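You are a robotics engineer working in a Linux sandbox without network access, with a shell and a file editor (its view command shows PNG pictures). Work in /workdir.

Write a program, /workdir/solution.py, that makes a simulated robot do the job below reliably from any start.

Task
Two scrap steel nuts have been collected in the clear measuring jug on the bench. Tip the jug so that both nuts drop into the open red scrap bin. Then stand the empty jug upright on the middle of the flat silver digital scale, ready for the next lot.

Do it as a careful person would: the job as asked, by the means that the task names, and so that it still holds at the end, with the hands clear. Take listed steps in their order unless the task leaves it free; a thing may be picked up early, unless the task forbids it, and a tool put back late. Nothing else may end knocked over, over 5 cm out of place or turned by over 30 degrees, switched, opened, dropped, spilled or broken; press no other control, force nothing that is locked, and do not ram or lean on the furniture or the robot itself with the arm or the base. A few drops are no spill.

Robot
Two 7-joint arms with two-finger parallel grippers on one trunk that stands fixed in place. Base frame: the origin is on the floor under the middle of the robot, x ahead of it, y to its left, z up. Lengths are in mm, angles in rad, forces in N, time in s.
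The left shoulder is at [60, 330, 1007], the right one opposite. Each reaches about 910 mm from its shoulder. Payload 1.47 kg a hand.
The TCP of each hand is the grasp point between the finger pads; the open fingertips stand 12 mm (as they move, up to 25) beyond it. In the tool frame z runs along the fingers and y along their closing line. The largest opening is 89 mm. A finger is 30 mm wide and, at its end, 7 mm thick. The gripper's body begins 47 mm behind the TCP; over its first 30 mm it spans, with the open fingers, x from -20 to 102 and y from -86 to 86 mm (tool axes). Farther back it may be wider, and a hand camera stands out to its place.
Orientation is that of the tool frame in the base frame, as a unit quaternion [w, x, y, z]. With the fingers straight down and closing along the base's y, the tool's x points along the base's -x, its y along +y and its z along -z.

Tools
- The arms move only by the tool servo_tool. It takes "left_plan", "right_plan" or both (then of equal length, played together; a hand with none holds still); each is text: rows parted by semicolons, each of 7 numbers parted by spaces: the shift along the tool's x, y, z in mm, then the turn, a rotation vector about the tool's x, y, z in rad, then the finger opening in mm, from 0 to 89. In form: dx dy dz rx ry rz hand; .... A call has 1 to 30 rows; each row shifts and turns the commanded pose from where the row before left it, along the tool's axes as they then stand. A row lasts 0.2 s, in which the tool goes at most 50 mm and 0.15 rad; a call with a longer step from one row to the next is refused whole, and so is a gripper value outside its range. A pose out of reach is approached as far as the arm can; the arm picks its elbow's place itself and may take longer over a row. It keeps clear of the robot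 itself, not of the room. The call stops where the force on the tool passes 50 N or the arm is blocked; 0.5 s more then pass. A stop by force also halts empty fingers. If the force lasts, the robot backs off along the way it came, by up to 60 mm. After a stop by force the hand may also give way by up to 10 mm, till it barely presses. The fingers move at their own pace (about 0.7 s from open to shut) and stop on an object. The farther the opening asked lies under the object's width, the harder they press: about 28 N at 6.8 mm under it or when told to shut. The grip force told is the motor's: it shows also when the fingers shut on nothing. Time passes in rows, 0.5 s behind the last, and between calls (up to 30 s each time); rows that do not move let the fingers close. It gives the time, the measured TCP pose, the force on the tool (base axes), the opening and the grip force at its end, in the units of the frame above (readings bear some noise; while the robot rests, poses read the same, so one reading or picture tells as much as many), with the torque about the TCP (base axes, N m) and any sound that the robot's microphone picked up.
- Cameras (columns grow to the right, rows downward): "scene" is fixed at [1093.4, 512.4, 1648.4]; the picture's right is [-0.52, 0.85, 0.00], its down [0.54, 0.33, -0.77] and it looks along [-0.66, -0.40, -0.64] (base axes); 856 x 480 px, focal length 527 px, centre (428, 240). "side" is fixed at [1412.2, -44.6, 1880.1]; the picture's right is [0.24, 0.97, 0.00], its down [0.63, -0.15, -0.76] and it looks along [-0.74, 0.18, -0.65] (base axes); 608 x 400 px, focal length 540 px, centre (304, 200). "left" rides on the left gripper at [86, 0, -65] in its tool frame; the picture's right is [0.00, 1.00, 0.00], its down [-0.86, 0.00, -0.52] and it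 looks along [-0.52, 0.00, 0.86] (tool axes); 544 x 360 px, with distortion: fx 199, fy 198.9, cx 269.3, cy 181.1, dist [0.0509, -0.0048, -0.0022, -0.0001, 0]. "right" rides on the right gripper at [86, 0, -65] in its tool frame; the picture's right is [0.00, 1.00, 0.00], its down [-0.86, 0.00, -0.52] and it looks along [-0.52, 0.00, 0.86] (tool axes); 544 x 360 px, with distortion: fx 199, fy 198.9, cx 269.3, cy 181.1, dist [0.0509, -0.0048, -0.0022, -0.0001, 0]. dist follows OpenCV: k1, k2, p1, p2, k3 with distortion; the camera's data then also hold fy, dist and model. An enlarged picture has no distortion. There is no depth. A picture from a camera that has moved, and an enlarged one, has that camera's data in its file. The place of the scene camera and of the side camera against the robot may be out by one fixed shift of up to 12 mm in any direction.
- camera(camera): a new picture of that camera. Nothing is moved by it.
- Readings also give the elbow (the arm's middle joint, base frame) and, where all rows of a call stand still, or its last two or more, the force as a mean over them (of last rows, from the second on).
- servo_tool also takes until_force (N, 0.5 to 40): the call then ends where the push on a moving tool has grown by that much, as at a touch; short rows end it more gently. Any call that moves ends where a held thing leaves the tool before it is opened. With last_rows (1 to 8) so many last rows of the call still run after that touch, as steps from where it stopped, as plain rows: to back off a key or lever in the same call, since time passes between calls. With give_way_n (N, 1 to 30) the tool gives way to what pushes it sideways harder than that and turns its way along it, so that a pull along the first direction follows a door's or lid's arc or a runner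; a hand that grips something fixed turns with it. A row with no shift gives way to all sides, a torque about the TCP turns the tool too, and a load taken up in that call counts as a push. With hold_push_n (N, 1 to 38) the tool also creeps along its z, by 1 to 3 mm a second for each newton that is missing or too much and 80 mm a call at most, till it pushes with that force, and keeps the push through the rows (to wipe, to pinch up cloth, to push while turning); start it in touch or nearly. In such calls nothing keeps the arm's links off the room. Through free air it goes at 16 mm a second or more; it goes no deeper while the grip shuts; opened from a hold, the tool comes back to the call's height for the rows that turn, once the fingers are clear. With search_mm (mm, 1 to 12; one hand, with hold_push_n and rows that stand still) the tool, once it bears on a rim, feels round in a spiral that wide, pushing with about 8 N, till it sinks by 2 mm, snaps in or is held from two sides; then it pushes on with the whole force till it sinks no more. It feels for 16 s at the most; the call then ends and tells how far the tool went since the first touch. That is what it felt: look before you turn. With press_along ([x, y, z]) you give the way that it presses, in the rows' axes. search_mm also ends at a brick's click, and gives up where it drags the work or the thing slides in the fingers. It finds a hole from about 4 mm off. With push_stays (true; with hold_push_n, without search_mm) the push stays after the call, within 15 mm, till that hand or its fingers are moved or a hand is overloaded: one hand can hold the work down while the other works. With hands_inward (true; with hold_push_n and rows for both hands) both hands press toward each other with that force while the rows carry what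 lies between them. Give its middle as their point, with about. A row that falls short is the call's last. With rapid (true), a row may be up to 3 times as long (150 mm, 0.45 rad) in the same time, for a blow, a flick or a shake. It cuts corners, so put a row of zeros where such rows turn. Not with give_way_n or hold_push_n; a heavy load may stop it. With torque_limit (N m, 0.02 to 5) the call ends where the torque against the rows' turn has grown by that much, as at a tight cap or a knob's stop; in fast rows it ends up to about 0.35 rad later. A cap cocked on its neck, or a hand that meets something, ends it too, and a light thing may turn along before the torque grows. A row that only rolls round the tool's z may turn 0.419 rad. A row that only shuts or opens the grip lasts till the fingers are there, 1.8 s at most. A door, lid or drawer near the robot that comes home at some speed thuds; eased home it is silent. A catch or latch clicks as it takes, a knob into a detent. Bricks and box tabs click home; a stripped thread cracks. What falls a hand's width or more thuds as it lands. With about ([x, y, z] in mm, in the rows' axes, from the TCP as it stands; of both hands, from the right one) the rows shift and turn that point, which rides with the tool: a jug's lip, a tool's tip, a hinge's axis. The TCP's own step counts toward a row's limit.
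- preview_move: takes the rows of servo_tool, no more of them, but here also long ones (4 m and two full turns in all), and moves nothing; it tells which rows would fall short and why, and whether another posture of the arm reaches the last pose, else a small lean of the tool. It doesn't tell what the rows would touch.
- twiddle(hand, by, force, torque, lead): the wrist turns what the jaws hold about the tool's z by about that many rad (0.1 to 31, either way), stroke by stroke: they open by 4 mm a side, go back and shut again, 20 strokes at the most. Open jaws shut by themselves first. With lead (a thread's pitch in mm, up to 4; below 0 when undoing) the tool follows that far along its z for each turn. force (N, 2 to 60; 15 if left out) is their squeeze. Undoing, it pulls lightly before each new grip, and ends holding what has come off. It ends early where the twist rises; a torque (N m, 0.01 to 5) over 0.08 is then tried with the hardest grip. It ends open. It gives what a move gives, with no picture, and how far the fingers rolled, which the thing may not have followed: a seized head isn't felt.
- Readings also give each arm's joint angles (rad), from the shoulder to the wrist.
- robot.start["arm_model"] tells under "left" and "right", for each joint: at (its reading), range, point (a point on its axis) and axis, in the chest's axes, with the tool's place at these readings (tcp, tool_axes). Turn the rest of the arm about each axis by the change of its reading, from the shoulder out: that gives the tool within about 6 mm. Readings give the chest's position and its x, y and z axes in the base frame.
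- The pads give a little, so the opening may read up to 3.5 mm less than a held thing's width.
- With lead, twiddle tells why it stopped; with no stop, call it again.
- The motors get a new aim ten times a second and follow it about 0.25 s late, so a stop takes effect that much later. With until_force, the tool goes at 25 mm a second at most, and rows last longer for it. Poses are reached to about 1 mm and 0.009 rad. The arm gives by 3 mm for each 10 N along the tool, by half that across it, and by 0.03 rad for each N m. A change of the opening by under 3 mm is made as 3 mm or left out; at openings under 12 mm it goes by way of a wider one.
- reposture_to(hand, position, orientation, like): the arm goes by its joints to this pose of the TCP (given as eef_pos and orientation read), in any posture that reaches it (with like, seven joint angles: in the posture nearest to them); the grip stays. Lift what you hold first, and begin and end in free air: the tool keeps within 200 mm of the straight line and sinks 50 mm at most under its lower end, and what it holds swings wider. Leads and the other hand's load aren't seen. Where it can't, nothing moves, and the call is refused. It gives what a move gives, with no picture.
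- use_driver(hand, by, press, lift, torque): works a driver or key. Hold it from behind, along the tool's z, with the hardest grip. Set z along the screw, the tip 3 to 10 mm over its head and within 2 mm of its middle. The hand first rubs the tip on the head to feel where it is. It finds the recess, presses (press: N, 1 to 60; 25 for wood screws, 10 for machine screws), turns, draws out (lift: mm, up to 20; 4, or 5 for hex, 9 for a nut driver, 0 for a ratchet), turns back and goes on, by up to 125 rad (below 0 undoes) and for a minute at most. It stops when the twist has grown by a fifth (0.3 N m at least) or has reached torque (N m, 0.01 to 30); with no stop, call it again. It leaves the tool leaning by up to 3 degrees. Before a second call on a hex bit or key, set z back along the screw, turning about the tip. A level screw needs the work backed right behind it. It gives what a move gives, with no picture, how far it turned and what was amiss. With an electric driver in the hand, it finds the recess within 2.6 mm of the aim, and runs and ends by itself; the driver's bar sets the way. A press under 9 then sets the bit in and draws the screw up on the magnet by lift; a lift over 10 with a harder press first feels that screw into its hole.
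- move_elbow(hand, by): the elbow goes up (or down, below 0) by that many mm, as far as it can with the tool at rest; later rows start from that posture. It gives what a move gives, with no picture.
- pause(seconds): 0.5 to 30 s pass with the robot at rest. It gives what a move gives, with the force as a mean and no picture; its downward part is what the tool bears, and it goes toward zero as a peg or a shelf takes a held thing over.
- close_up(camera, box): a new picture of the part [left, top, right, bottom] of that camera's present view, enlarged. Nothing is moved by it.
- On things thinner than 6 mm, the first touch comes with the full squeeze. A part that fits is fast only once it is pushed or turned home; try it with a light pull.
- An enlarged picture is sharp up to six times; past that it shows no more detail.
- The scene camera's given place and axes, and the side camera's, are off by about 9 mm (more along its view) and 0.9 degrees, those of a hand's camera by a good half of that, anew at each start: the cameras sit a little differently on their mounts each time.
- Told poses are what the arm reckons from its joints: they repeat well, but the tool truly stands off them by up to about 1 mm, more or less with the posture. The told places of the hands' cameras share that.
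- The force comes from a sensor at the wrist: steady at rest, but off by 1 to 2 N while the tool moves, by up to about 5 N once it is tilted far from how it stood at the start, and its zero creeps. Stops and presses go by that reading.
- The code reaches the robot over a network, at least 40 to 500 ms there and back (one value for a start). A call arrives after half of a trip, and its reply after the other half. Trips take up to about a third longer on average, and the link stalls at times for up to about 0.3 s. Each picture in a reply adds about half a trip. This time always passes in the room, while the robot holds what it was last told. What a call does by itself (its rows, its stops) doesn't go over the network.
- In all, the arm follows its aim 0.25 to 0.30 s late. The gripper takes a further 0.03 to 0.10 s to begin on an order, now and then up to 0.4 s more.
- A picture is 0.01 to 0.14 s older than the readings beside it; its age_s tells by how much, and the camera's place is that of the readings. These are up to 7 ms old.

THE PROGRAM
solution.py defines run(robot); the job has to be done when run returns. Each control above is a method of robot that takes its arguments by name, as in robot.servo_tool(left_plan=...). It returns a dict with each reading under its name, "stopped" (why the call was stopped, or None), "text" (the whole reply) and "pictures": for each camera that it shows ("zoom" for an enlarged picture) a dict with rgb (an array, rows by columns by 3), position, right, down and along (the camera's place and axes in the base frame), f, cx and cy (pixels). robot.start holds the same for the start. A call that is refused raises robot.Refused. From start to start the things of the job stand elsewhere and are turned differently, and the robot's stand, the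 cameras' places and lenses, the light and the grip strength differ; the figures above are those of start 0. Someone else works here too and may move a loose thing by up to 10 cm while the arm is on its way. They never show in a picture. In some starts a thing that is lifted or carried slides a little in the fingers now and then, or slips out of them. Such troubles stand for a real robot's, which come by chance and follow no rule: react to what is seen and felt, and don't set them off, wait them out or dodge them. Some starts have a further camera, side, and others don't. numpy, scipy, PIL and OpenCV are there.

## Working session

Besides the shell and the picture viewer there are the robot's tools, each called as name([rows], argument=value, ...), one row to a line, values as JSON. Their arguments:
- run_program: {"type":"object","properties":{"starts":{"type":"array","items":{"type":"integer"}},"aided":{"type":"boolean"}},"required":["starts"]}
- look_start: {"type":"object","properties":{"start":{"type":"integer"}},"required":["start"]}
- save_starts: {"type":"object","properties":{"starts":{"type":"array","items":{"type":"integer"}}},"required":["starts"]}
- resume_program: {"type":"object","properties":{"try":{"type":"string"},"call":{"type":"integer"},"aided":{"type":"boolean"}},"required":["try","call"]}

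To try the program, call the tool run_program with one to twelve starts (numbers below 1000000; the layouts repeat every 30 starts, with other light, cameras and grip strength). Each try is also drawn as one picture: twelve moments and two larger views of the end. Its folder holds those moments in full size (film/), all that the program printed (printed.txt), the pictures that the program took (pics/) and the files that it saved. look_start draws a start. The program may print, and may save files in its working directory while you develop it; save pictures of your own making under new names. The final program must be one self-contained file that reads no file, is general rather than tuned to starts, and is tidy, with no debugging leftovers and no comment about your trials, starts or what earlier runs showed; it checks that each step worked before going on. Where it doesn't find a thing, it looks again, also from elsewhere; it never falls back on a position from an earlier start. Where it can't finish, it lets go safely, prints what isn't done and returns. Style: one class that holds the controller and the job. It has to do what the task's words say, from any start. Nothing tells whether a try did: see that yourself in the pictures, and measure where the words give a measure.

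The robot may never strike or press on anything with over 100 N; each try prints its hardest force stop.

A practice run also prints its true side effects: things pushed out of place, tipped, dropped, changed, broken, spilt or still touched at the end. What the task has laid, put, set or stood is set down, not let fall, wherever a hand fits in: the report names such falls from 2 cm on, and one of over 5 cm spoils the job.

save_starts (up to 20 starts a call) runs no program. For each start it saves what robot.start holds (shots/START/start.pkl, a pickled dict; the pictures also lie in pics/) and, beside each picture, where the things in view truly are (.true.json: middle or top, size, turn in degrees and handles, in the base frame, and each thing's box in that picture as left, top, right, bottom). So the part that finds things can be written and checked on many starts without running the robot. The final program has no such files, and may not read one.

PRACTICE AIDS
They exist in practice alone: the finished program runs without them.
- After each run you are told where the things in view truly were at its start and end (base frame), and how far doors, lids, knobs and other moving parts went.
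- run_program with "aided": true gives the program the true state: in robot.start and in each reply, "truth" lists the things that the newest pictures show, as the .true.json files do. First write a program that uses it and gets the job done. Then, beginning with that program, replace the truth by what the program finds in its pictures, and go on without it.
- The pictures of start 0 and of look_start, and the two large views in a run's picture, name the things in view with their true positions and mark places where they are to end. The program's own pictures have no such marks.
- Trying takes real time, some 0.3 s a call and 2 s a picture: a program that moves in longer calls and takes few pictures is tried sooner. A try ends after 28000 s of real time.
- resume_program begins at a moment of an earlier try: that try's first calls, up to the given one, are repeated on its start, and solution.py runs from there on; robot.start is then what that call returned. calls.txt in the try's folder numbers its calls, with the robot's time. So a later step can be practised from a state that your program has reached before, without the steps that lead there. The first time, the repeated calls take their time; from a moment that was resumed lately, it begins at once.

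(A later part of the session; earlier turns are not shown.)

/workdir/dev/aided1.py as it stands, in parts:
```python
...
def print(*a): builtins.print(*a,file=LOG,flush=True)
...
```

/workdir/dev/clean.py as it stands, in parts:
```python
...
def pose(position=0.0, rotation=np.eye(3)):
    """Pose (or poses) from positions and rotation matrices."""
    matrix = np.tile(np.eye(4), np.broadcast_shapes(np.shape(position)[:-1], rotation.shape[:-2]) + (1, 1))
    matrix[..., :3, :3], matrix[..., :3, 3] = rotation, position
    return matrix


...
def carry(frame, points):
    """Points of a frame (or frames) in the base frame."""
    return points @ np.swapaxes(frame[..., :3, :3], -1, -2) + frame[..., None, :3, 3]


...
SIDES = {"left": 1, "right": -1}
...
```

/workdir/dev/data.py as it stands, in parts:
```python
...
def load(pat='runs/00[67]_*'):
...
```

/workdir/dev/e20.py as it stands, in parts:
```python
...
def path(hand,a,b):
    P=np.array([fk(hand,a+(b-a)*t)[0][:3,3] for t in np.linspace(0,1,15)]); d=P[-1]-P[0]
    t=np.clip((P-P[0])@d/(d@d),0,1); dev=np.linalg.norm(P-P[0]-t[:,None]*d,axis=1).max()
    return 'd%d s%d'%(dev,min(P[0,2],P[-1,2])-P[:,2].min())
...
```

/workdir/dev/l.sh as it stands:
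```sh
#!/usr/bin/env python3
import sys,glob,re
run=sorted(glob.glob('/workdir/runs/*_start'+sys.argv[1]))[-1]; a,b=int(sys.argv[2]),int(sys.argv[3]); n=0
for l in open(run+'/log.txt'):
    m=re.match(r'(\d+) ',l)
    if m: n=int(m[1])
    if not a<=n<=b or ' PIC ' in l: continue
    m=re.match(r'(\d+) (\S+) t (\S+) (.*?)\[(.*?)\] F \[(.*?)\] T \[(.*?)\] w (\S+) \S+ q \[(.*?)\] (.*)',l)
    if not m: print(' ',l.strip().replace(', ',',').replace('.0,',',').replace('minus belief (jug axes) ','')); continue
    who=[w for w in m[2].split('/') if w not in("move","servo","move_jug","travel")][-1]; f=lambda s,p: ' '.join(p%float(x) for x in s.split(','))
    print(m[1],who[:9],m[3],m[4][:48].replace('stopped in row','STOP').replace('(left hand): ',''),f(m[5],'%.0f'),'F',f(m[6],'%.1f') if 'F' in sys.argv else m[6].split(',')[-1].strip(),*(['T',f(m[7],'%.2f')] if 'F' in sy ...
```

```bash
cd /workdir/dev && ./l.sh 118 13 60 | cut -c1-140; echo; ./l.sh 125 15 60 | grep -v '= [fc]' | cut -c1-140; echo;  ./l.sh 17 24 60 | grep -v '= [fc]' | cut -c1-140
```

```text
  = follow scale [660,42.5,868.0] 1 sc 0.84
  = follow scale [660,42.5,868.0] 0 sc 0.78
15 overlook 25.5   508 424 1175 F 0.7 w 88.7 q 0.5 -0.7 -0.5 2.3 -0.7 0.7 0.5 e421,1260 
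  = follow jug [648.8,453.8,859.5] -1 sc 0.61
  = follow jug [649.5,453,857.5] 1 sc 0.87
18 approach_ 30.6   539 525 1181 F -0.2 w 88.7 q -1.4 0.6 0.7 1.4 1.1 1.9 -1.9 e516,1226 
19 approach_ 32.8   538 525 1056 F -0.1 w 33.5 q -1.3 0.7 0.6 1.5 1.0 1.8 -2.1 e539,1200 
  = follow jug [649.6,456.7,855.5] 0 sc 0.66
  = camera_shift [-5.2,1.5,5.1] mis 1.8
21 approach_ 35.0   537 523 945 F 0.0 w 33.5 q -1.3 0.9 0.6 1.5 0.9 1.8 -2.3 e564,1157 
  = follow jug [651.9,450.2,850.0] 1 sc 0.69
  = camera_shift [-5.1,2.3,5.0] mis 2.5
23 take_jug 37.8   554 456 947 F -0.3 w 33.5 q -1.2 0.8 0.6 1.7 0.9 1.6 -2.4 e544,1182 
24 set_finge 38.8   554 456 947 F -0.1 w 18.9 q -1.2 0.8 0.6 1.7 0.9 1.6 -2.4 e544,1182 
25 take_jug 40.5   557 449 947 F -0.4 w 18.9 q -1.1 1.0 0.6 1.4 0.8 1.8 -2.3 e551,1138 
26 set_finge 41.6   557 449 947 F -0.3 w 9.6 q -1.1 1.0 0.6 1.4 0.8 1.8 -2.3 e552,1138 
27 rise 44.8   556 449 1118 F -2.6 w 9.6 q -1.2 0.7 0.7 1.4 0.9 1.9 -2.0 e524,1198 
28 swing_elb 46.3   556 449 1118 F -2.5 w 9.6 q -1.5 1.1 1.4 1.4 0.4 1.6 -1.7 e594,1117 
  = truth [3.1,-2.6,1.4] yaw 0 tilt 0
  = follow bin [623.5,269.8,850.0] -1 sc 0.30
  = follow bin [618.5,266.8,850.0] -1 sc 0.28
31 empty_jug 51.0   502 100 1116 F -1.6 w 9.6 q -0.8 1.6 2.0 2.7 0.4 -1.4 -1.8 e500,1028 
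  = truth [2.9,-2.9,-2.1] yaw -2 tilt 1
  = follow bin [624.5,271.8,850.0] -1 sc 0.23
  = follow bin [619.5,266.8,850.0] -1 sc 0.21
34 weigh 54.3   502 100 1116 F -1.7 w 9.6 q -0.8 1.6 2.0 2.7 0.5 -1.4 -1.8 e500,1029 
35 tip 59.5   564 198 1161 F -1.6 w 9.6 q -0.9 1.8 2.3 2.5 0.8 -1.1 -0.7 e546,985 
36 tip 63.4   610 273 1162 F -1.2 w 9.6 q -1.1 1.8 2.3 2.3 1.0 -0.9 -0.4 e577,987 thud, thud
37 tip 69.2   500 100 1118 F -1.0 w 9.6 q -1.1 1.0 1.9 2.7 0.3 -1.1 -1.2 e510,1184 
38 weigh 70.8   500 100 1117 F -1.0 w 9.6 q -1.1 1.0 1.9 2.7 0.3 -1.1 -1.2 e510,1184 
39 carry_ove 73.4   604 -35 1117 F -1.0 w 9.6 q -0.4 1.0 1.5 2.1 0.3 -1.0 -1.2 e387,1171 
  = truth [3.2,-3.2,-1.2] yaw -2 tilt 6
  = follow scale [660.9,48.5,868.0] 1 sc 0.78
  = follow scale [662.9,47.5,868.0] 0 sc 0.81
42 set_down 81.2   603 -36 984 F -1.0 w 9.6 q -0.3 1.3 1.3 2.2 -0.1 -1.2 -1.2 e379,1081 
43 set_down 82.9 STOP 5 the force on the t 604 -35 971 F -0.2 w 9.6 q -0.3 1.3 1.2 2.1 -0.1 -1.2 -1.1 e377,1073 
44 set_finge 84.0   603 -36 971 F 0.4 w 18.9 q -0.3 1.3 1.2 2.2 -0.1 -1.2 -1.1 e377,1073 
45 back_away 87.0   543 8 971 F 0.4 w 18.9 q -0.5 1.2 1.2 2.4 -0.1 -1.3 -1.1 e412,1089 
46 rise 89.0   542 8 1180 F 0.5 w 18.9 q -0.8 0.8 1.9 2.4 0.5 -1.0 -1.2 e436,1218 
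47 overlook 91.8   528 103 1188 F 0.5 w 18.9 q 0.0 -0.4 0.3 2.1 0.3 0.6 -0.2 e315,1296 
48 set_finge 93.1   528 103 1188 F 0.7 w 88.7 q 0.0 -0.4 0.3 2.1 0.3 0.6 -0.2 e315,1296 
  = follow scale [657.9,43.5,868.0] 1 sc 0.81
  = follow scale [657.9,42.5,868.0] 0 sc 0.82
  = follow jug [661.4,46,870.0] 56 sc 0.50
  = follow jug [657.7,46.2,875.0] 56 sc 0.65
52 overlook 97.3   572 264 1171 F 0.7 w 88.7 q -0.1 -0.4 0.2 2.2 0.2 0.6 -0.1 e313,1296 
  = follow bin [615.5,257.8,850.0] -2 sc 0.28
  = follow bin [615.5,257.8,850.0] -1 sc 0.25
  = count_nuts 2
  END {'bin': [615.5,257.75,850,6.27],'scale': [657.92,42.5,868,0.0],'jug': [660.7,45,868,0.98]} shift [-5.1,2.3,5.0]

15 approach_ 29.6   538 238 1180 F -0.2 w 88.8 q -0.5 -0.1 0.1 2.1 1.6 1.7 -2.1 e338,1302 
16 approach_ 31.3   538 237 1056 F 0.3 w 33.6 q -0.4 0.1 0.1 2.2 1.5 1.6 -2.4 e362,1291 
18 approach_ 34.1   534 246 945 F 0.0 w 33.6 q -0.5 0.4 0.1 2.2 1.5 1.6 -2.6 e397,1261 
20 take_jug 37.4   553 176 948 F 0.0 w 33.6 q -0.4 0.3 0.2 2.3 1.7 1.4 -2.7 e373,1265 
21 set_finge 38.6   552 176 948 F 0.2 w 18.8 q -0.4 0.3 0.2 2.3 1.7 1.4 -2.7 e374,1266 
22 take_jug 40.5   555 168 946 F 0.1 w 18.8 q -0.4 0.5 0.2 2.0 1.4 1.6 -2.6 e386,1240 
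23 set_finge 41.8   555 168 946 F 0.2 w 9.6 q -0.4 0.5 0.2 2.0 1.4 1.6 -2.6 e386,1240 
24 rise 45.3   553 168 1117 F -2.3 w 9.6 q -0.4 0.2 0.2 2.0 1.5 1.6 -2.2 e357,1288 
25 swing_elb 48.0   553 168 1118 F -2.2 w 9.6 q -1.4 1.2 1.7 2.1 0.5 0.8 -1.7 e588,1117 
  = truth [1.8,-0.4,1.1] yaw -4 tilt 1
28 empty_jug 53.2   561 -122 1115 F -2.0 w 9.6 q -0.3 1.4 1.8 2.1 0.4 -0.9 -1.8 e372,1064 
  = truth [2.5,-0.3,1.8] yaw -4 tilt 1
31 weigh 57.2   561 -122 1115 F -2.1 w 9.6 q -0.3 1.4 1.8 2.1 0.4 -0.9 -1.8 e372,1064 
32 tip 61.9   653 -50 1161 F -2.1 w 9.2 q -0.2 1.7 2.3 1.7 0.8 -0.9 -1.2 e359,998 
33 tip 66.0   722 5 1162 F -1.8 w 9.2 q -0.2 1.7 2.5 1.4 1.2 -0.8 -1.1 e360,1010 thud, thud
34 tip 71.9   561 -123 1117 F -1.5 w 9.2 q -0.3 1.4 1.8 2.1 0.4 -0.9 -1.8 e370,1067 
35 weigh 73.7   561 -123 1118 F -1.6 w 9.2 q -0.3 1.4 1.8 2.1 0.4 -0.9 -1.8 e370,1068 
36 carry_ove 75.8   581 -288 1118 F -1.8 w 9.6 q 0.3 1.4 1.7 1.4 0.3 -0.7 -1.8 e207,1074 
  = truth [2.1,-0.3,0.8] yaw -3 tilt 0
39 set_down 84.4   582 -288 985 F -1.5 w 9.6 q 0.2 1.7 1.6 1.5 -0.1 -0.7 -1.7 e213,980 
40 set_down 86.7 STOP 7 the force on the t 582 -288 964 F -0.3 w 9.2 q 0.2 1.7 1.6 1.4 -0.1 -0.7 -1.7 e214,966 
41 set_finge 88.0   582 -287 964 F 0.1 w 18.4 q 0.2 1.7 1.6 1.4 -0.1 -0.7 -1.7 e214,967 
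42 back_away 90.4   537 -227 964 F 0.2 w 18.4 q 0.0 1.7 1.6 1.9 -0.1 -0.9 -1.7 e276,961 
43 rise 92.8   538 -227 1180 F 0.1 w 18.4 q 0.0 1.2 1.8 1.7 0.5 -0.9 -1.8 e268,1115 
44 overlook 96.0   551 -132 1188 F -0.1 w 18.4 q -1.6 -0.2 2.2 1.6 0.3 0.7 -0.2 e230,1284 
45 set_finge 97.7   551 -132 1188 F -0.2 w 88.4 q -1.6 -0.2 2.2 1.6 0.3 0.7 -0.2 e230,1284 
49 overlook 102.5   684 12 1170 F -0.2 w 88.4 q -1.9 -0.4 2.1 1.5 0.6 0.7 -0.3 e209,1266 
  END {'jug': [660.9,-228.93,868,0.58],'bin': [721.12,-11.88,850,6.0],'scale': [654.42,-235.73,868,0.0]} shift [-0.1,-5,-15.6]

24 rise 39.9   648 196 1117 F -2.2 w 9.6 q -0.7 0.6 0.7 1.6 1.2 1.5 -2.0 e434,1228 
25 swing_elb 41.5   648 195 1118 F -1.6 w 9.6 q -1.1 1.2 1.5 1.6 0.5 1.0 -1.7 e546,1121 
  = truth [2,-3,0.7] yaw -1 tilt 1
28 empty_jug 45.9   546 -111 1114 F -3.0 w 9.6 q -0.3 1.5 1.9 2.1 0.4 -0.9 -1.9 e376,1043 
  = truth [0.5,-2,1.9] yaw -1 tilt 0
31 weigh 48.6   546 -112 1115 F -2.3 w 9.6 q -0.3 1.5 1.9 2.1 0.4 -0.9 -1.9 e376,1043 
32 tip 53.0   639 -40 1161 F -2.0 w 9.6 q -0.2 1.8 2.4 1.8 0.8 -0.9 -1.2 e363,985 
33 tip 56.8   709 14 1162 F -1.0 w 9.6 q -0.2 1.7 2.5 1.4 1.1 -0.9 -1.1 e366,998 thud, thud
34 tip 62.4   546 -111 1117 F -1.9 w 9.6 q -0.3 1.4 1.9 2.1 0.4 -0.9 -1.8 e382,1058 
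35 weigh 64.0   546 -111 1117 F -1.6 w 9.6 q -0.3 1.4 1.9 2.1 0.4 -0.9 -1.8 e380,1059 
36 carry_ove 66.2   684 -278 1116 F -1.0 w 9.6 q 0.6 1.3 1.5 0.7 0.5 -0.5 -1.9 e131,1073 
  = truth [1,-2,1.6] yaw -2 tilt 1
39 set_down 73.7   685 -277 985 F -1.2 w 9.6 q 0.5 1.6 1.6 0.9 -0.1 -0.6 -1.6 e154,992 
40 set_down 75.7 STOP 7 the force on the t 686 -277 964 F -0.2 w 9.6 q 0.5 1.7 1.6 0.9 -0.2 -0.6 -1.6 e152,978 
41 set_finge 76.7   686 -277 964 F 0.0 w 18.9 q 0.5 1.7 1.6 0.9 -0.2 -0.6 -1.6 e152,978 
42 back_away 78.9   631 -224 964 F -0.1 w 18.9 q 0.1 1.7 1.6 1.5 -0.1 -0.9 -1.6 e237,978 
43 rise 80.9   632 -224 1181 F -0.3 w 18.9 q 0.2 1.2 1.6 1.3 0.5 -0.8 -1.8 e224,1120 
44 overlook 83.9   635 -120 1188 F 0.0 w 18.9 q 0.7 0.4 -0.1 1.3 0.1 0.7 -0.0 e230,1262 
45 set_finge 85.3   635 -120 1188 F 0.0 w 88.4 q 0.7 0.4 -0.1 1.3 0.1 0.7 -0.0 e230,1262 
49 overlook 89.6   642 30 1170 F 0.5 w 88.4 q 0.5 0.1 -0.0 1.7 0.0 0.6 -0.0 e295,1294 
  END {'jug': [753.44,-206.95,868,0.81],'bin': [683.88,7,850,2.75],'scale': [749.12,-209.66,868,0.0]} shift [4,2.5,3.4]
```

View /workdir/runs/022_start17/film.png

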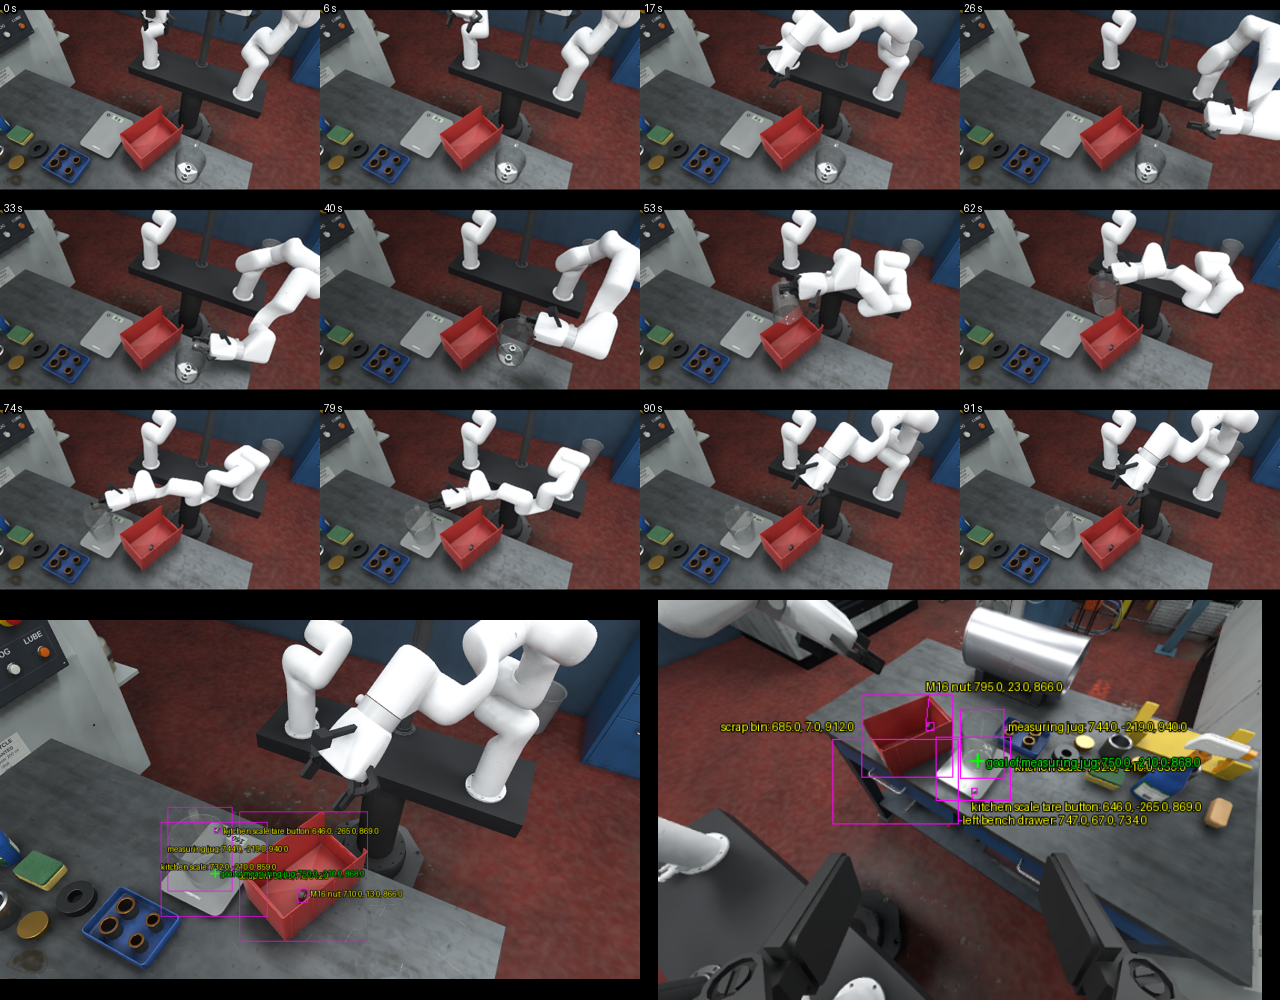

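```bash
cd /workdir/dev && cat > e14.py <<'E'
import sys,pickle,glob; sys.path.insert(0,'/workdir/dev')
from clean import *
for pat in sys.argv[1:]:
  for run in sorted(glob.glob('/workdir/runs/%s_*'%pat)):
    L=pickle.load(open(run+'/saved.pkl','rb')); out=[]
    for r in L:
        if r['held'] is None or 'closer' in r['who']: continue
        h=[k for k in SIDES if k!=r['hand']][0] if 'was_moved' in r['who'] else r['hand']
        w,x,y,z=r[h+'_orientation']; T=pose(np.array(r[h+'_eef_pos']),Rotation.from_quat([x,y,z,w]).as_matrix())
        for x in r.get('truth') or []:
            if x['name']=='measuring jug':
                out.append('%s t%d'%(((np.array(x['centre'])-T[:3,3])@T[:3,:3]).round(1),x['tilt'])); b=carry(r['held'],np.array([[-15,0,72.]]))[0]
    print(run.split('start')[-1],b.round(1),' | '.join(out[:3]))
E
python3 e14.py 019_start1[012][578] 020 021 022 2>&1 | tail -20
```

```text
Traceback (most recent call last):
  File "/workdir/dev/e14.py", line 9, in <module>
    w,x,y,z=r[h+'_orientation']; T=pose(np.array(r[h+'_eef_pos']),Rotation.from_quat([x,y,z,w]).as_matrix())
            ~^^^^^^^^^^^^^^^^^^
KeyError: 'left_orientation'
```

```bash
cd /workdir/dev && wc clean.py && cat clean.py | sed -n 1,420p
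```

```text
  739  4253 34797 clean.py
"""Tips two nuts from a measuring jug into a scrap bin, then stands the jug on the middle of a scale.

Lengths are in mm and angles in rad. A place is (x, y, z, yaw) in the base frame; a pose is a 4 x 4 matrix.
Things are found by fitting their outlines to the pictures of the hand cameras.
"""
from types import SimpleNamespace

import cv2
import numpy as np
from scipy.spatial.transform import Rotation

AHEAD, LEFT, UP = np.eye(3)


# Geometry

def turn(axis, angle):
    """Rotation matrix (or matrices) about a unit axis."""
    return Rotation.from_rotvec(np.multiply.outer(angle, axis)).as_matrix()


def wrap(angle):
    return (angle + np.pi) % (2 * np.pi) - np.pi


def bearing(vector):
    return np.arctan2(vector[1], vector[0])


def pose(position=0.0, rotation=np.eye(3)):
    """Pose (or poses) from positions and rotation matrices."""
    matrix = np.tile(np.eye(4), np.broadcast_shapes(np.shape(position)[:-1], rotation.shape[:-2]) + (1, 1))
    matrix[..., :3, :3], matrix[..., :3, 3] = rotation, position
    return matrix


def standing(place):
    """Pose (or poses) of an upright thing."""
    return pose(place[..., :3], turn(UP, place[..., 3]))


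def tool_pose(position, yaw, pitch):
    """Pose of a hand with its camera on top, pointing along yaw and down by pitch."""
    return pose(position, turn(UP, yaw) @ turn(LEFT, pitch) @ np.column_stack([UP, -LEFT, AHEAD]))


def at_height(frame, z):
    return pose((z - frame[2, 3]) * UP) @ frame


def carry(frame, points):
    """Points of a frame (or frames) in the base frame."""
    return points @ np.swapaxes(frame[..., :3, :3], -1, -2) + frame[..., None, :3, 3]


def distance(place, other):
    """Distance as seen from above."""
    return np.hypot(*(place - other)[:2])


def gap(points, place, half_size):
    """Distances, as seen from above, from points to the rectangle that a thing covers."""
    local = carry(np.linalg.inv(standing(place)), points)[..., :2]
    return np.linalg.norm(np.maximum(np.abs(local) - half_size, 0), axis=-1)


def grid(*axes):
    return np.stack(np.meshgrid(*axes, indexing="ij"), axis=-1).reshape(-1, len(axes))


def trace(*lines, spacing):
    """Evenly spaced points along polylines, with their tangents."""
    points, tangents = [], []
    for line in map(np.asarray, lines):
        length = np.r_[0, np.cumsum(np.linalg.norm(np.diff(line, axis=0), axis=1))]
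        count = max(1, round(length[-1] / spacing))
        at = (np.arange(count) + 0.5) * length[-1] / count
        before, after = (np.column_stack([np.interp(at + d, length, c) for c in line.T]) for d in (-0.5, 0.5))
        points.append((before + after) / 2)
        tangents.append(after - before)
    return np.vstack(points), np.vstack(tangents)


ROUND = np.linspace(-np.pi, np.pi, 145)


def ring(radius, z):
    return np.column_stack([radius * np.cos(ROUND), radius * np.sin(ROUND), np.full(len(ROUND), z)])


# The things. A shape is a list of (kind of contrast, weight, traced curves) in the thing's own frame.

BENCH_Z = 850.0
PAN_Z = BENCH_Z + 18.0
BENCH_AREA = ((350, 950), (-650, 650))

# The jug: origin at the middle of its foot, x from the handle to the spout.
JUG_HEIGHT, RIM_RADIUS, FOOT_RADIUS = 144.0, 58.8, 50.0
HANDLE_POINT = np.array([-94.0, 0.0, 97.0])
HANDLE_LEAN, HANDLE_WIDTHS = np.radians(-3), (6.0, 17.0)
HANDLE_EDGES = [[(-60, y, 126), (-84, y, 126), (-92, y, 122), (-95, y, 112), (-95, y, 35)] for y in (-10.5, 10.5)]
RIM = ring(RIM_RADIUS + 11.3 * np.exp(-(ROUND / 0.297) ** 2), JUG_HEIGHT)
SPOUT = RIM[len(RIM) // 2]
JUG_HULL = np.vstack([RIM, ring(FOOT_RADIUS, 0)])
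JUG = [("line", 1.0, trace(RIM, spacing=4)), ("edge", 0.25, trace(*HANDLE_EDGES, spacing=7)),
       ("edge", 0.25, trace(ring(47, 4), spacing=9))]
PLAIN_RIM = [("line", 1.0, trace(ring(RIM_RADIUS, JUG_HEIGHT), spacing=4))]

# The scale: origin at the middle of its pan, x away from the display.
SCALE_HALF = np.array([110.0, 85.0])
SCALE_MIDDLE = np.array([-18.0, 0.0, 0.0])
SCALE_OUTLINE = np.array([(-110, -70, 0), (-95, -85, 0), (95, -85, 0), (110, -70, 0), (110, 70, 0),
                          (95, 85, 0), (-95, 85, 0), (-110, 70, 0), (-110, -70, 0)])
DISPLAY = [(-119, -31, 0), (-93, -31, 0), (-93, 31, 0), (-119, 31, 0), (-119, -31, 0)]
TARE_BUTTON = ring(9.5, 0)[::-1] + [-104, -55, 0]
SCALE = [("bright", 1.0, trace(SCALE_OUTLINE + SCALE_MIDDLE, spacing=8)), ("green", 0.15, trace(DISPLAY, spacing=5)),
         ("bright", 0.2, trace(TARE_BUTTON, spacing=3))]

# The bin: origin at the middle of its floor, x toward its low front.
BIN_HALF, BIN_HEIGHT = np.array([117.0, 73.0]), 125.0
BIN_OUTLINE = np.array([(-117, -73, 0), (117, -73, 0), (117, 73, 0), (-117, 73, 0), (-117, -73, 0)])
BIN_FLOOR = BIN_OUTLINE * [0.96, 0.94, 1]
BIN = [("red", 1.0, trace([(112, -73, 125), (-117, -73, 125), (-117, 73, 125), (112, 73, 125)],
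                          [(115, -70, 62), (115, 70, 62)], BIN_FLOOR,
                          *zip(BIN_FLOOR[:4], BIN_OUTLINE + BIN_HEIGHT * UP), spacing=10))]

NUTS, NUT_SIZE, NUT_WEIGHT = 2, 27.0, 0.38

SHAPES = {"jug": JUG, "bin": BIN, "scale": SCALE}
# A thing counts as seen from its least score on where it is expected, and from its sure score on anywhere.
LEAST_SCORE = {"jug": 0.45, "bin": 0.12, "scale": 0.3}
SURE_SCORE = {"jug": 0.6, "bin": 0.19, "scale": 0.42}
GRAIN = {"line": 0.03, "edge": 0.04, "bright": 0.12, "green": 0.04, "red": 0.2}
MOUNT_STIFFNESS = np.array([[0.3], [0.3], [0.15]])  # a camera is likelier to be off along the tool than across it


# Vision

def make_view(picture, shift):
    """A picture's geometry, with the camera shifted, and the images in which contrast is measured."""
    r, g, b = cv2.split(cv2.GaussianBlur(picture["rgb"].astype(np.float32), (0, 0), 0.7))
    return SimpleNamespace(
        origin=picture["position"] + shift,
        axes=np.column_stack([picture["right"], picture["down"], picture["along"]]),
        focal=np.array([picture["f"], picture.get("fy", picture["f"])]),
        centre=np.array([picture["cx"], picture["cy"]]), dist=picture.get("dist", np.zeros(5)),
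        size=np.array(r.shape[::-1]), grey=np.log((r + g + b) / 3 + 20),
        red=np.clip((r - np.maximum(g, b)) / (r + 20), 0, None), green=(2 * g - r - b) / (g + 20))


def project(view, points):
    """Pixels and depths of points in the base frame."""
    local = (points - view.origin) @ view.axes
    depth = np.maximum(local[..., 2], 1.0)
    x, y = (np.clip(local[..., i] / depth, -2, 2) for i in (0, 1))
    k1, k2, p1, p2, k3 = view.dist
    r2 = x * x + y * y
    radial = 1 + r2 * (k1 + r2 * (k2 + r2 * k3))
    bent = np.stack([x * radial + 2 * p1 * x * y + p2 * (r2 + 2 * x * x),
                     y * radial + 2 * p2 * x * y + p1 * (r2 + 2 * y * y)], axis=-1)
    return view.centre + view.focal * bent, depth


def sample(image, pixels):
    return cv2.remap(image, pixels.astype(np.float32), None, cv2.INTER_LINEAR, borderMode=cv2.BORDER_REPLICATE)


def shown(view, pixels):
    return np.all((pixels > 2) & (pixels < view.size - 3), axis=-1)


def evidence(view, shape, poses, slack):
    """How well the picture bears out the shape at each pose, give or take slack (mm).

    A point of a curve counts for as much as the picture changes more across the curve than along it.
    """
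    total = 0.0
    for kind, weight, (points, tangents) in shape:
        pixels, depth = project(view, carry(poses, points))
        along = project(view, carry(poses, points + tangents))[0] - pixels
        width, least = (2.2, 2.0) if kind == "line" else (max(slack, 1.0), 1.3)
        reach = np.maximum(width * view.focal[0] / depth, least)
        along *= (reach / (np.linalg.norm(along, axis=-1) + 1e-9))[..., None]
        across = along[..., ::-1] * [1, -1]
        image = {"red": view.red, "green": view.green}.get(kind, view.grey)
        inner, outer, ahead, behind = (sample(image, pixels + d) for d in (across, -across, along, -along))
        if kind == "line":
            middle = sample(image, pixels)
            change, clutter = middle - (inner + outer) / 2, np.abs(middle - (ahead + behind) / 2)
            change = np.maximum(change, -0.6 * change)
        else:
            change, clutter = inner - outer, np.abs(ahead - behind)
            change = np.maximum(change, 0) if kind in ("bright", "green") else np.abs(change)
        total += weight * np.mean((change - clutter) / (change + clutter + GRAIN[kind]) * shown(view, pixels), axis=1)
    return total


def fit(view, shape, guess, steps, rounds, span=2):
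    """Place and score of a shape after a shrinking grid search around a guess."""
    offsets = grid(*[np.arange(-span, span + 1) * step if step else [0] for step in steps])
    for level in range(rounds):
        tried = guess + offsets / 2 ** level
        scores = evidence(view, shape, standing(tried), steps[0] / 2 ** level)
        guess = tried[np.argmax(scores)]
    return guess, scores.max()


def best(fits):
    return max(fits, key=lambda found: found[1])


def peaks(image, count, apart):
    """(row, column) of the highest places in an image."""
    image, found = image.copy(), []
    for _ in range(count):
        row, column = np.unravel_index(np.argmax(image), image.shape)
        found.append((row, column))
        cv2.circle(image, (int(column), int(row)), apart, -1e9, -1)
    return found


def top_view(view, image, z, area, margin, cell):
    """The level z as seen from above, with a margin of cells; what of it is shown; the inner cells' points."""
    xs, ys = (np.arange(low - margin * cell, high + margin * cell, cell) for low, high in area)
    ground = np.stack(np.broadcast_arrays(xs[None], ys[:, None], z), axis=-1)
    pixels = project(view, ground)[0]
    return sample(image, pixels), shown(view, pixels), ground[margin:-margin, margin:-margin]


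def likely_patches(view, image, z, outline):
    """Places on the bench where a level patch with that outline stands out in the image."""
    cell, margin = 4.0, 40
    top, _, ground = top_view(view, image, z, BENCH_AREA, margin, cell)
    yaws, matches = np.arange(0, np.pi, np.pi / 24), []
    for yaw in yaws:
        stamp = np.zeros((2 * margin + 1, 2 * margin + 1), np.float32)
        cv2.fillPoly(stamp, [np.int32(np.round((outline @ turn(UP, yaw).T)[:, :2] / cell + margin))], 1)
        matches.append(cv2.matchTemplate(top, stamp - cv2.GaussianBlur(stamp, (0, 0), 4), cv2.TM_CCORR))
    which = np.argmax(matches, axis=0)
    return [np.r_[ground[at], yaws[which[at]] + flip]
            for at in peaks(np.max(matches, axis=0), 4, 6) for flip in (0, np.pi)]


def likely_rims(view, z, area, count):
    """Places where the picture's edges run round a ring of the size of the jug's rim."""
    cell, margin = 1.5, 46
    top, visible, ground = top_view(view, view.grey, z + JUG_HEIGHT, area, margin, cell)
    dy, dx = np.gradient(top)
    xx, yy, xy = (cv2.GaussianBlur(d, (0, 0), 1.3) for d in (dx * dx, dy * dy, dx * dy))
    v, u = np.mgrid[-margin:margin + 1, -margin:margin + 1].astype(np.float32) * cell
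    band, angle = np.exp(-((np.hypot(u, v) - RIM_RADIUS) / 2.5) ** 2), np.arctan2(v, u)
    match = sum(cv2.matchTemplate(visible * part / (xx + yy + 1e-4), band * wave(2 * angle), cv2.TM_CCORR)
                for part, wave in ((xx - yy, np.cos), (2 * xy, np.sin)))
    return [np.r_[ground[at][:2], z, 0.0] for at in peaks(match, count, 12)]


def fit_jug(view, guess):
    """The standing jug from a rough place of its rim, however it is turned."""
    guess, _ = fit(view, PLAIN_RIM, guess, (1.5, 1.5, 3, 0), rounds=2, span=6)
    guess, _ = fit(view, JUG, guess, (0, 0, 0, np.pi / 72), rounds=1, span=72)
    return fit(view, JUG, guess, (1, 1, 2, 0.04), rounds=3)


def search(view, thing):
    """Places anywhere on the bench where a thing may be, the likeliest first."""
    if thing == "jug":
        fits = [fit_jug(view, guess) for guess in likely_rims(view, BENCH_Z, BENCH_AREA, 8)]
    elif thing == "scale":
        fits = [fit(view, SCALE, guess - np.r_[turn(UP, guess[3]) @ SCALE_MIDDLE, 0], (4, 4, 0, 0.04), rounds=4)
                for guess in likely_patches(view, view.grey, PAN_Z, SCALE_OUTLINE)]
    else:
        fits = [fit(view, BIN, guess - [0, 0, 85, 0], (14, 14, 0, 0.14), rounds=5)
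                for guess in likely_patches(view, view.red, BENCH_Z + 85, BIN_OUTLINE)]
    return [place for place, _ in sorted(fits, key=lambda found: -found[1])]


def follow(view, thing, place, reach):
    """A thing's place and score, within reach (mm) of where it was."""
    if thing == "jug":
        area = [(middle - reach, middle + reach) for middle in place[:2]]
        return best(fit_jug(view, guess) for guess in [place, *likely_rims(view, place[2], area, 4)])
    shifts = np.arange(-reach, reach + 1, 8)
    tried = place + grid(shifts, shifts, [0], np.arange(-8, 9) * 0.07)
    likely = np.argsort(-evidence(view, SHAPES[thing], standing(tried), 8))[:6]
    return best(fit(view, SHAPES[thing], tried[i], (4, 4, 0, 0.035), rounds=3) for i in likely)


def frame_box(view, thing, place):
    """The part of the picture, in its own proportions, that shows a thing with some room around it."""
    pixels = project(view, carry(standing(place), np.vstack([points for _, _, (points, _) in SHAPES[thing]])))[0]
    size = view.size * np.clip(np.max(1.4 * np.ptp(pixels, axis=0) / view.size), 0.2, 1.0)
    corner = np.clip((pixels.min(axis=0) + pixels.max(axis=0) - size) / 2, 0, view.size - size)
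    return np.r_[corner, corner + size].astype(int).tolist()


def camera_shift(sightings, level):
    """The shift of a hand camera on its mount that best reconciles its sightings of a thing standing at a level,
    and by how much they still disagree. A sighting is the place as seen and the tool's rotation."""
    terms = np.vstack([np.c_[rotation, -AHEAD, -LEFT] for _, rotation in sightings] + [np.eye(3, 5) * MOUNT_STIFFNESS])
    errors = np.concatenate([level * UP - place for place, _ in sightings] + [np.zeros(3)])
    solution = np.linalg.lstsq(terms, errors, rcond=None)[0]
    return solution[:3], np.linalg.norm(terms @ solution - errors)


def count_nuts(view, place):
    """How many nuts lie in the bin, by the small spots on its floor that are less red than their surroundings."""
    cell = 1.5
    u, v = np.meshgrid(np.arange(-135, 135, cell), np.arange(-90, 90, cell))
    floor = carry(standing(place), np.stack([u, v, np.full_like(u, 10)], axis=-1))
    red = sample(view.red, project(view, floor)[0])
    dull = np.minimum(*(cv2.morphologyEx(red, cv2.MORPH_BLACKHAT, np.ones(bar)) for bar in ((1, 41), (41, 1))))
    count, labels = cv2.connectedComponents(np.uint8((dull > 0.11) | (red < 0.2)))
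    nuts = 0
    for label in range(1, count):
        spot = np.column_stack([u[labels == label], v[labels == label]])
        if len(spot) * cell ** 2 > 80 and np.all(np.abs(spot) < BIN_HALF + 12):
            nuts += 2 if max(cv2.minAreaRect(spot.astype(np.float32))[1]) > 1.4 * NUT_SIZE else 1
    return nuts


# The job

SIDES = {"left": 1, "right": -1}
SHOULDER = np.array([60.0, 330.0, 1007.0])
WRIST = np.array([0.0, 76.0, -246.0])  # of the left arm with its elbow out, in the tool frame
WRIST_REACH = (300.0, 630.0)
# Stations of the left hand as (x, y, z, yaw, pitch); the right hand's are their mirror images.
LOOKOUTS = [(400, 200, 1250, 0.0, 0.66), (440, 330, 1330, -0.4, 0.85), (380, 380, 1260, 0.1, 0.66)]
WATCH = (320, 420, 1330, -0.6, 0.5)
# Joint angles that choose a posture. The working one is for a shoulder that faces straight ahead and a level
# hand bent inward; its elbow leans outward, so that it can later swing out to that side.
LOOKING = np.array([0.52, -0.88, 0.05, 2.32, -0.5, 0.95, 0.7])
WORKING = np.array([-0.8, 0.6, 0.8, 1.8, 1.3, 1.6, -2.0])

# The hand comes from beside the jug and puts one finger between the handle and the wall. It goes in askew
# and with its fingers wide, then squares up with them narrow, which keeps its knuckles off the wall.
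SKEW = np.radians(15)
OPEN, WIDE, NARROW = 89.0, 34.0, 19.0
STANDOFF = 75.0
HAND_ROOM = 115.0  # between the hand's axis and the bin
UPRIGHT_Z, POUR_Z = BENCH_Z + BIN_HEIGHT + 45.0, BENCH_Z + BIN_HEIGHT + 22.0  # of the jug's lowest point
CARRY_Z = UPRIGHT_Z + HANDLE_POINT[2]  # of the hand
CLEAR_Z = BENCH_Z + 330.0  # of the hand, where the arm may change its posture
FULL_TIPS = np.radians([120, 135])
CENTRED = 12.0
ATTEMPTS = 4


class JugJob:
    """The controller and the job. A step that fails raises RuntimeError; the job then starts over."""

    def __init__(self, robot):
        self.robot, self.reading = robot, robot.start
        self.hand, self.free_hand = SIDES
        self.side = 1  # 1 where the hand comes from the jug's left, -1 from its right
        self.opening = OPEN
        self.camera_shift = {hand: np.zeros(3) for hand in SIDES}  # in the tool's axes
        self.scale_seen_with = np.eye(3)  # the tool's rotation when the scale was measured
        self.places = {}
        self.held = None  # the jug's pose in the tool frame while it is in the hand
        self.tips_left = list(FULL_TIPS)
        self.emptied = self.on_scale = self.nuts_in_bin = False

    def run(self):
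        for _ in range(ATTEMPTS):
            try:
                if len(self.places) < len(SHAPES):
                    self.survey()
                if not (self.emptied and self.on_scale):
                    self.take_jug()
                    if not self.emptied:
                        self.empty_jug()
                    self.stand_jug_on_scale()
                self.check_jug_on_scale()
                self.check_nuts_in_bin()
                break
            except (RuntimeError, self.robot.Refused) as trouble:
                print(f"Trouble: {trouble}")
                if not self.let_go():
                    break
        print("Both nuts lie in the bin." if self.nuts_in_bin else "Not done: the nuts were not both seen in the bin.")
        print("The jug stands on the scale." if self.on_scale else "Not done: the jug is not centred on the scale.")

    # Moving

    def read(self, name, hand=None):
        return self.reading[f"{hand or self.hand}_{name}"]

    def tool(self, hand=None):
        w, x, y, z = self.read("orientation", hand)
        return pose(np.array(self.read("eef_pos", hand)), Rotation.from_quat([x, y, z, w]).as_matrix())

    def shoulder(self, hand=None):
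        return SHOULDER * [1, SIDES[hand or self.hand], 1]

    def heading(self, place, hand=None):
        """The direction from the hand's shoulder to a place."""
        return bearing(place[:3] - self.shoulder(hand))

    def bend(self, tool, hand=None):
        """How far a level hand points to the right of the line of its arm."""
        return wrap(self.heading(tool[:3, 3], hand) - bearing(tool[:3, 2]))

    def travel(self, goal, posture=None, hand=None):
        """Takes an empty hand through free air, in the given posture if it can, else in the nearest."""
        hand, orientation = hand or self.hand, np.roll(Rotation.from_matrix(goal[:3, :3]).as_quat(), 1)
        like = self.read("joint angles", hand) if posture is None else posture.tolist()
        try:
            self.reading = self.robot.reposture_to(
                hand=hand, position=goal[:3, 3].tolist(), orientation=orientation.tolist(), like=like)
        except self.robot.Refused:
            if posture is None:
                raise
            self.travel(goal, None, hand)

    def go_to_station(self, hand, station):
        x, y, z, yaw, pitch = station
        self.travel(tool_pose([x, SIDES[hand] * y, z], SIDES[hand] * yaw, pitch), LOOKING, hand)

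    def working_posture(self, tool):
```

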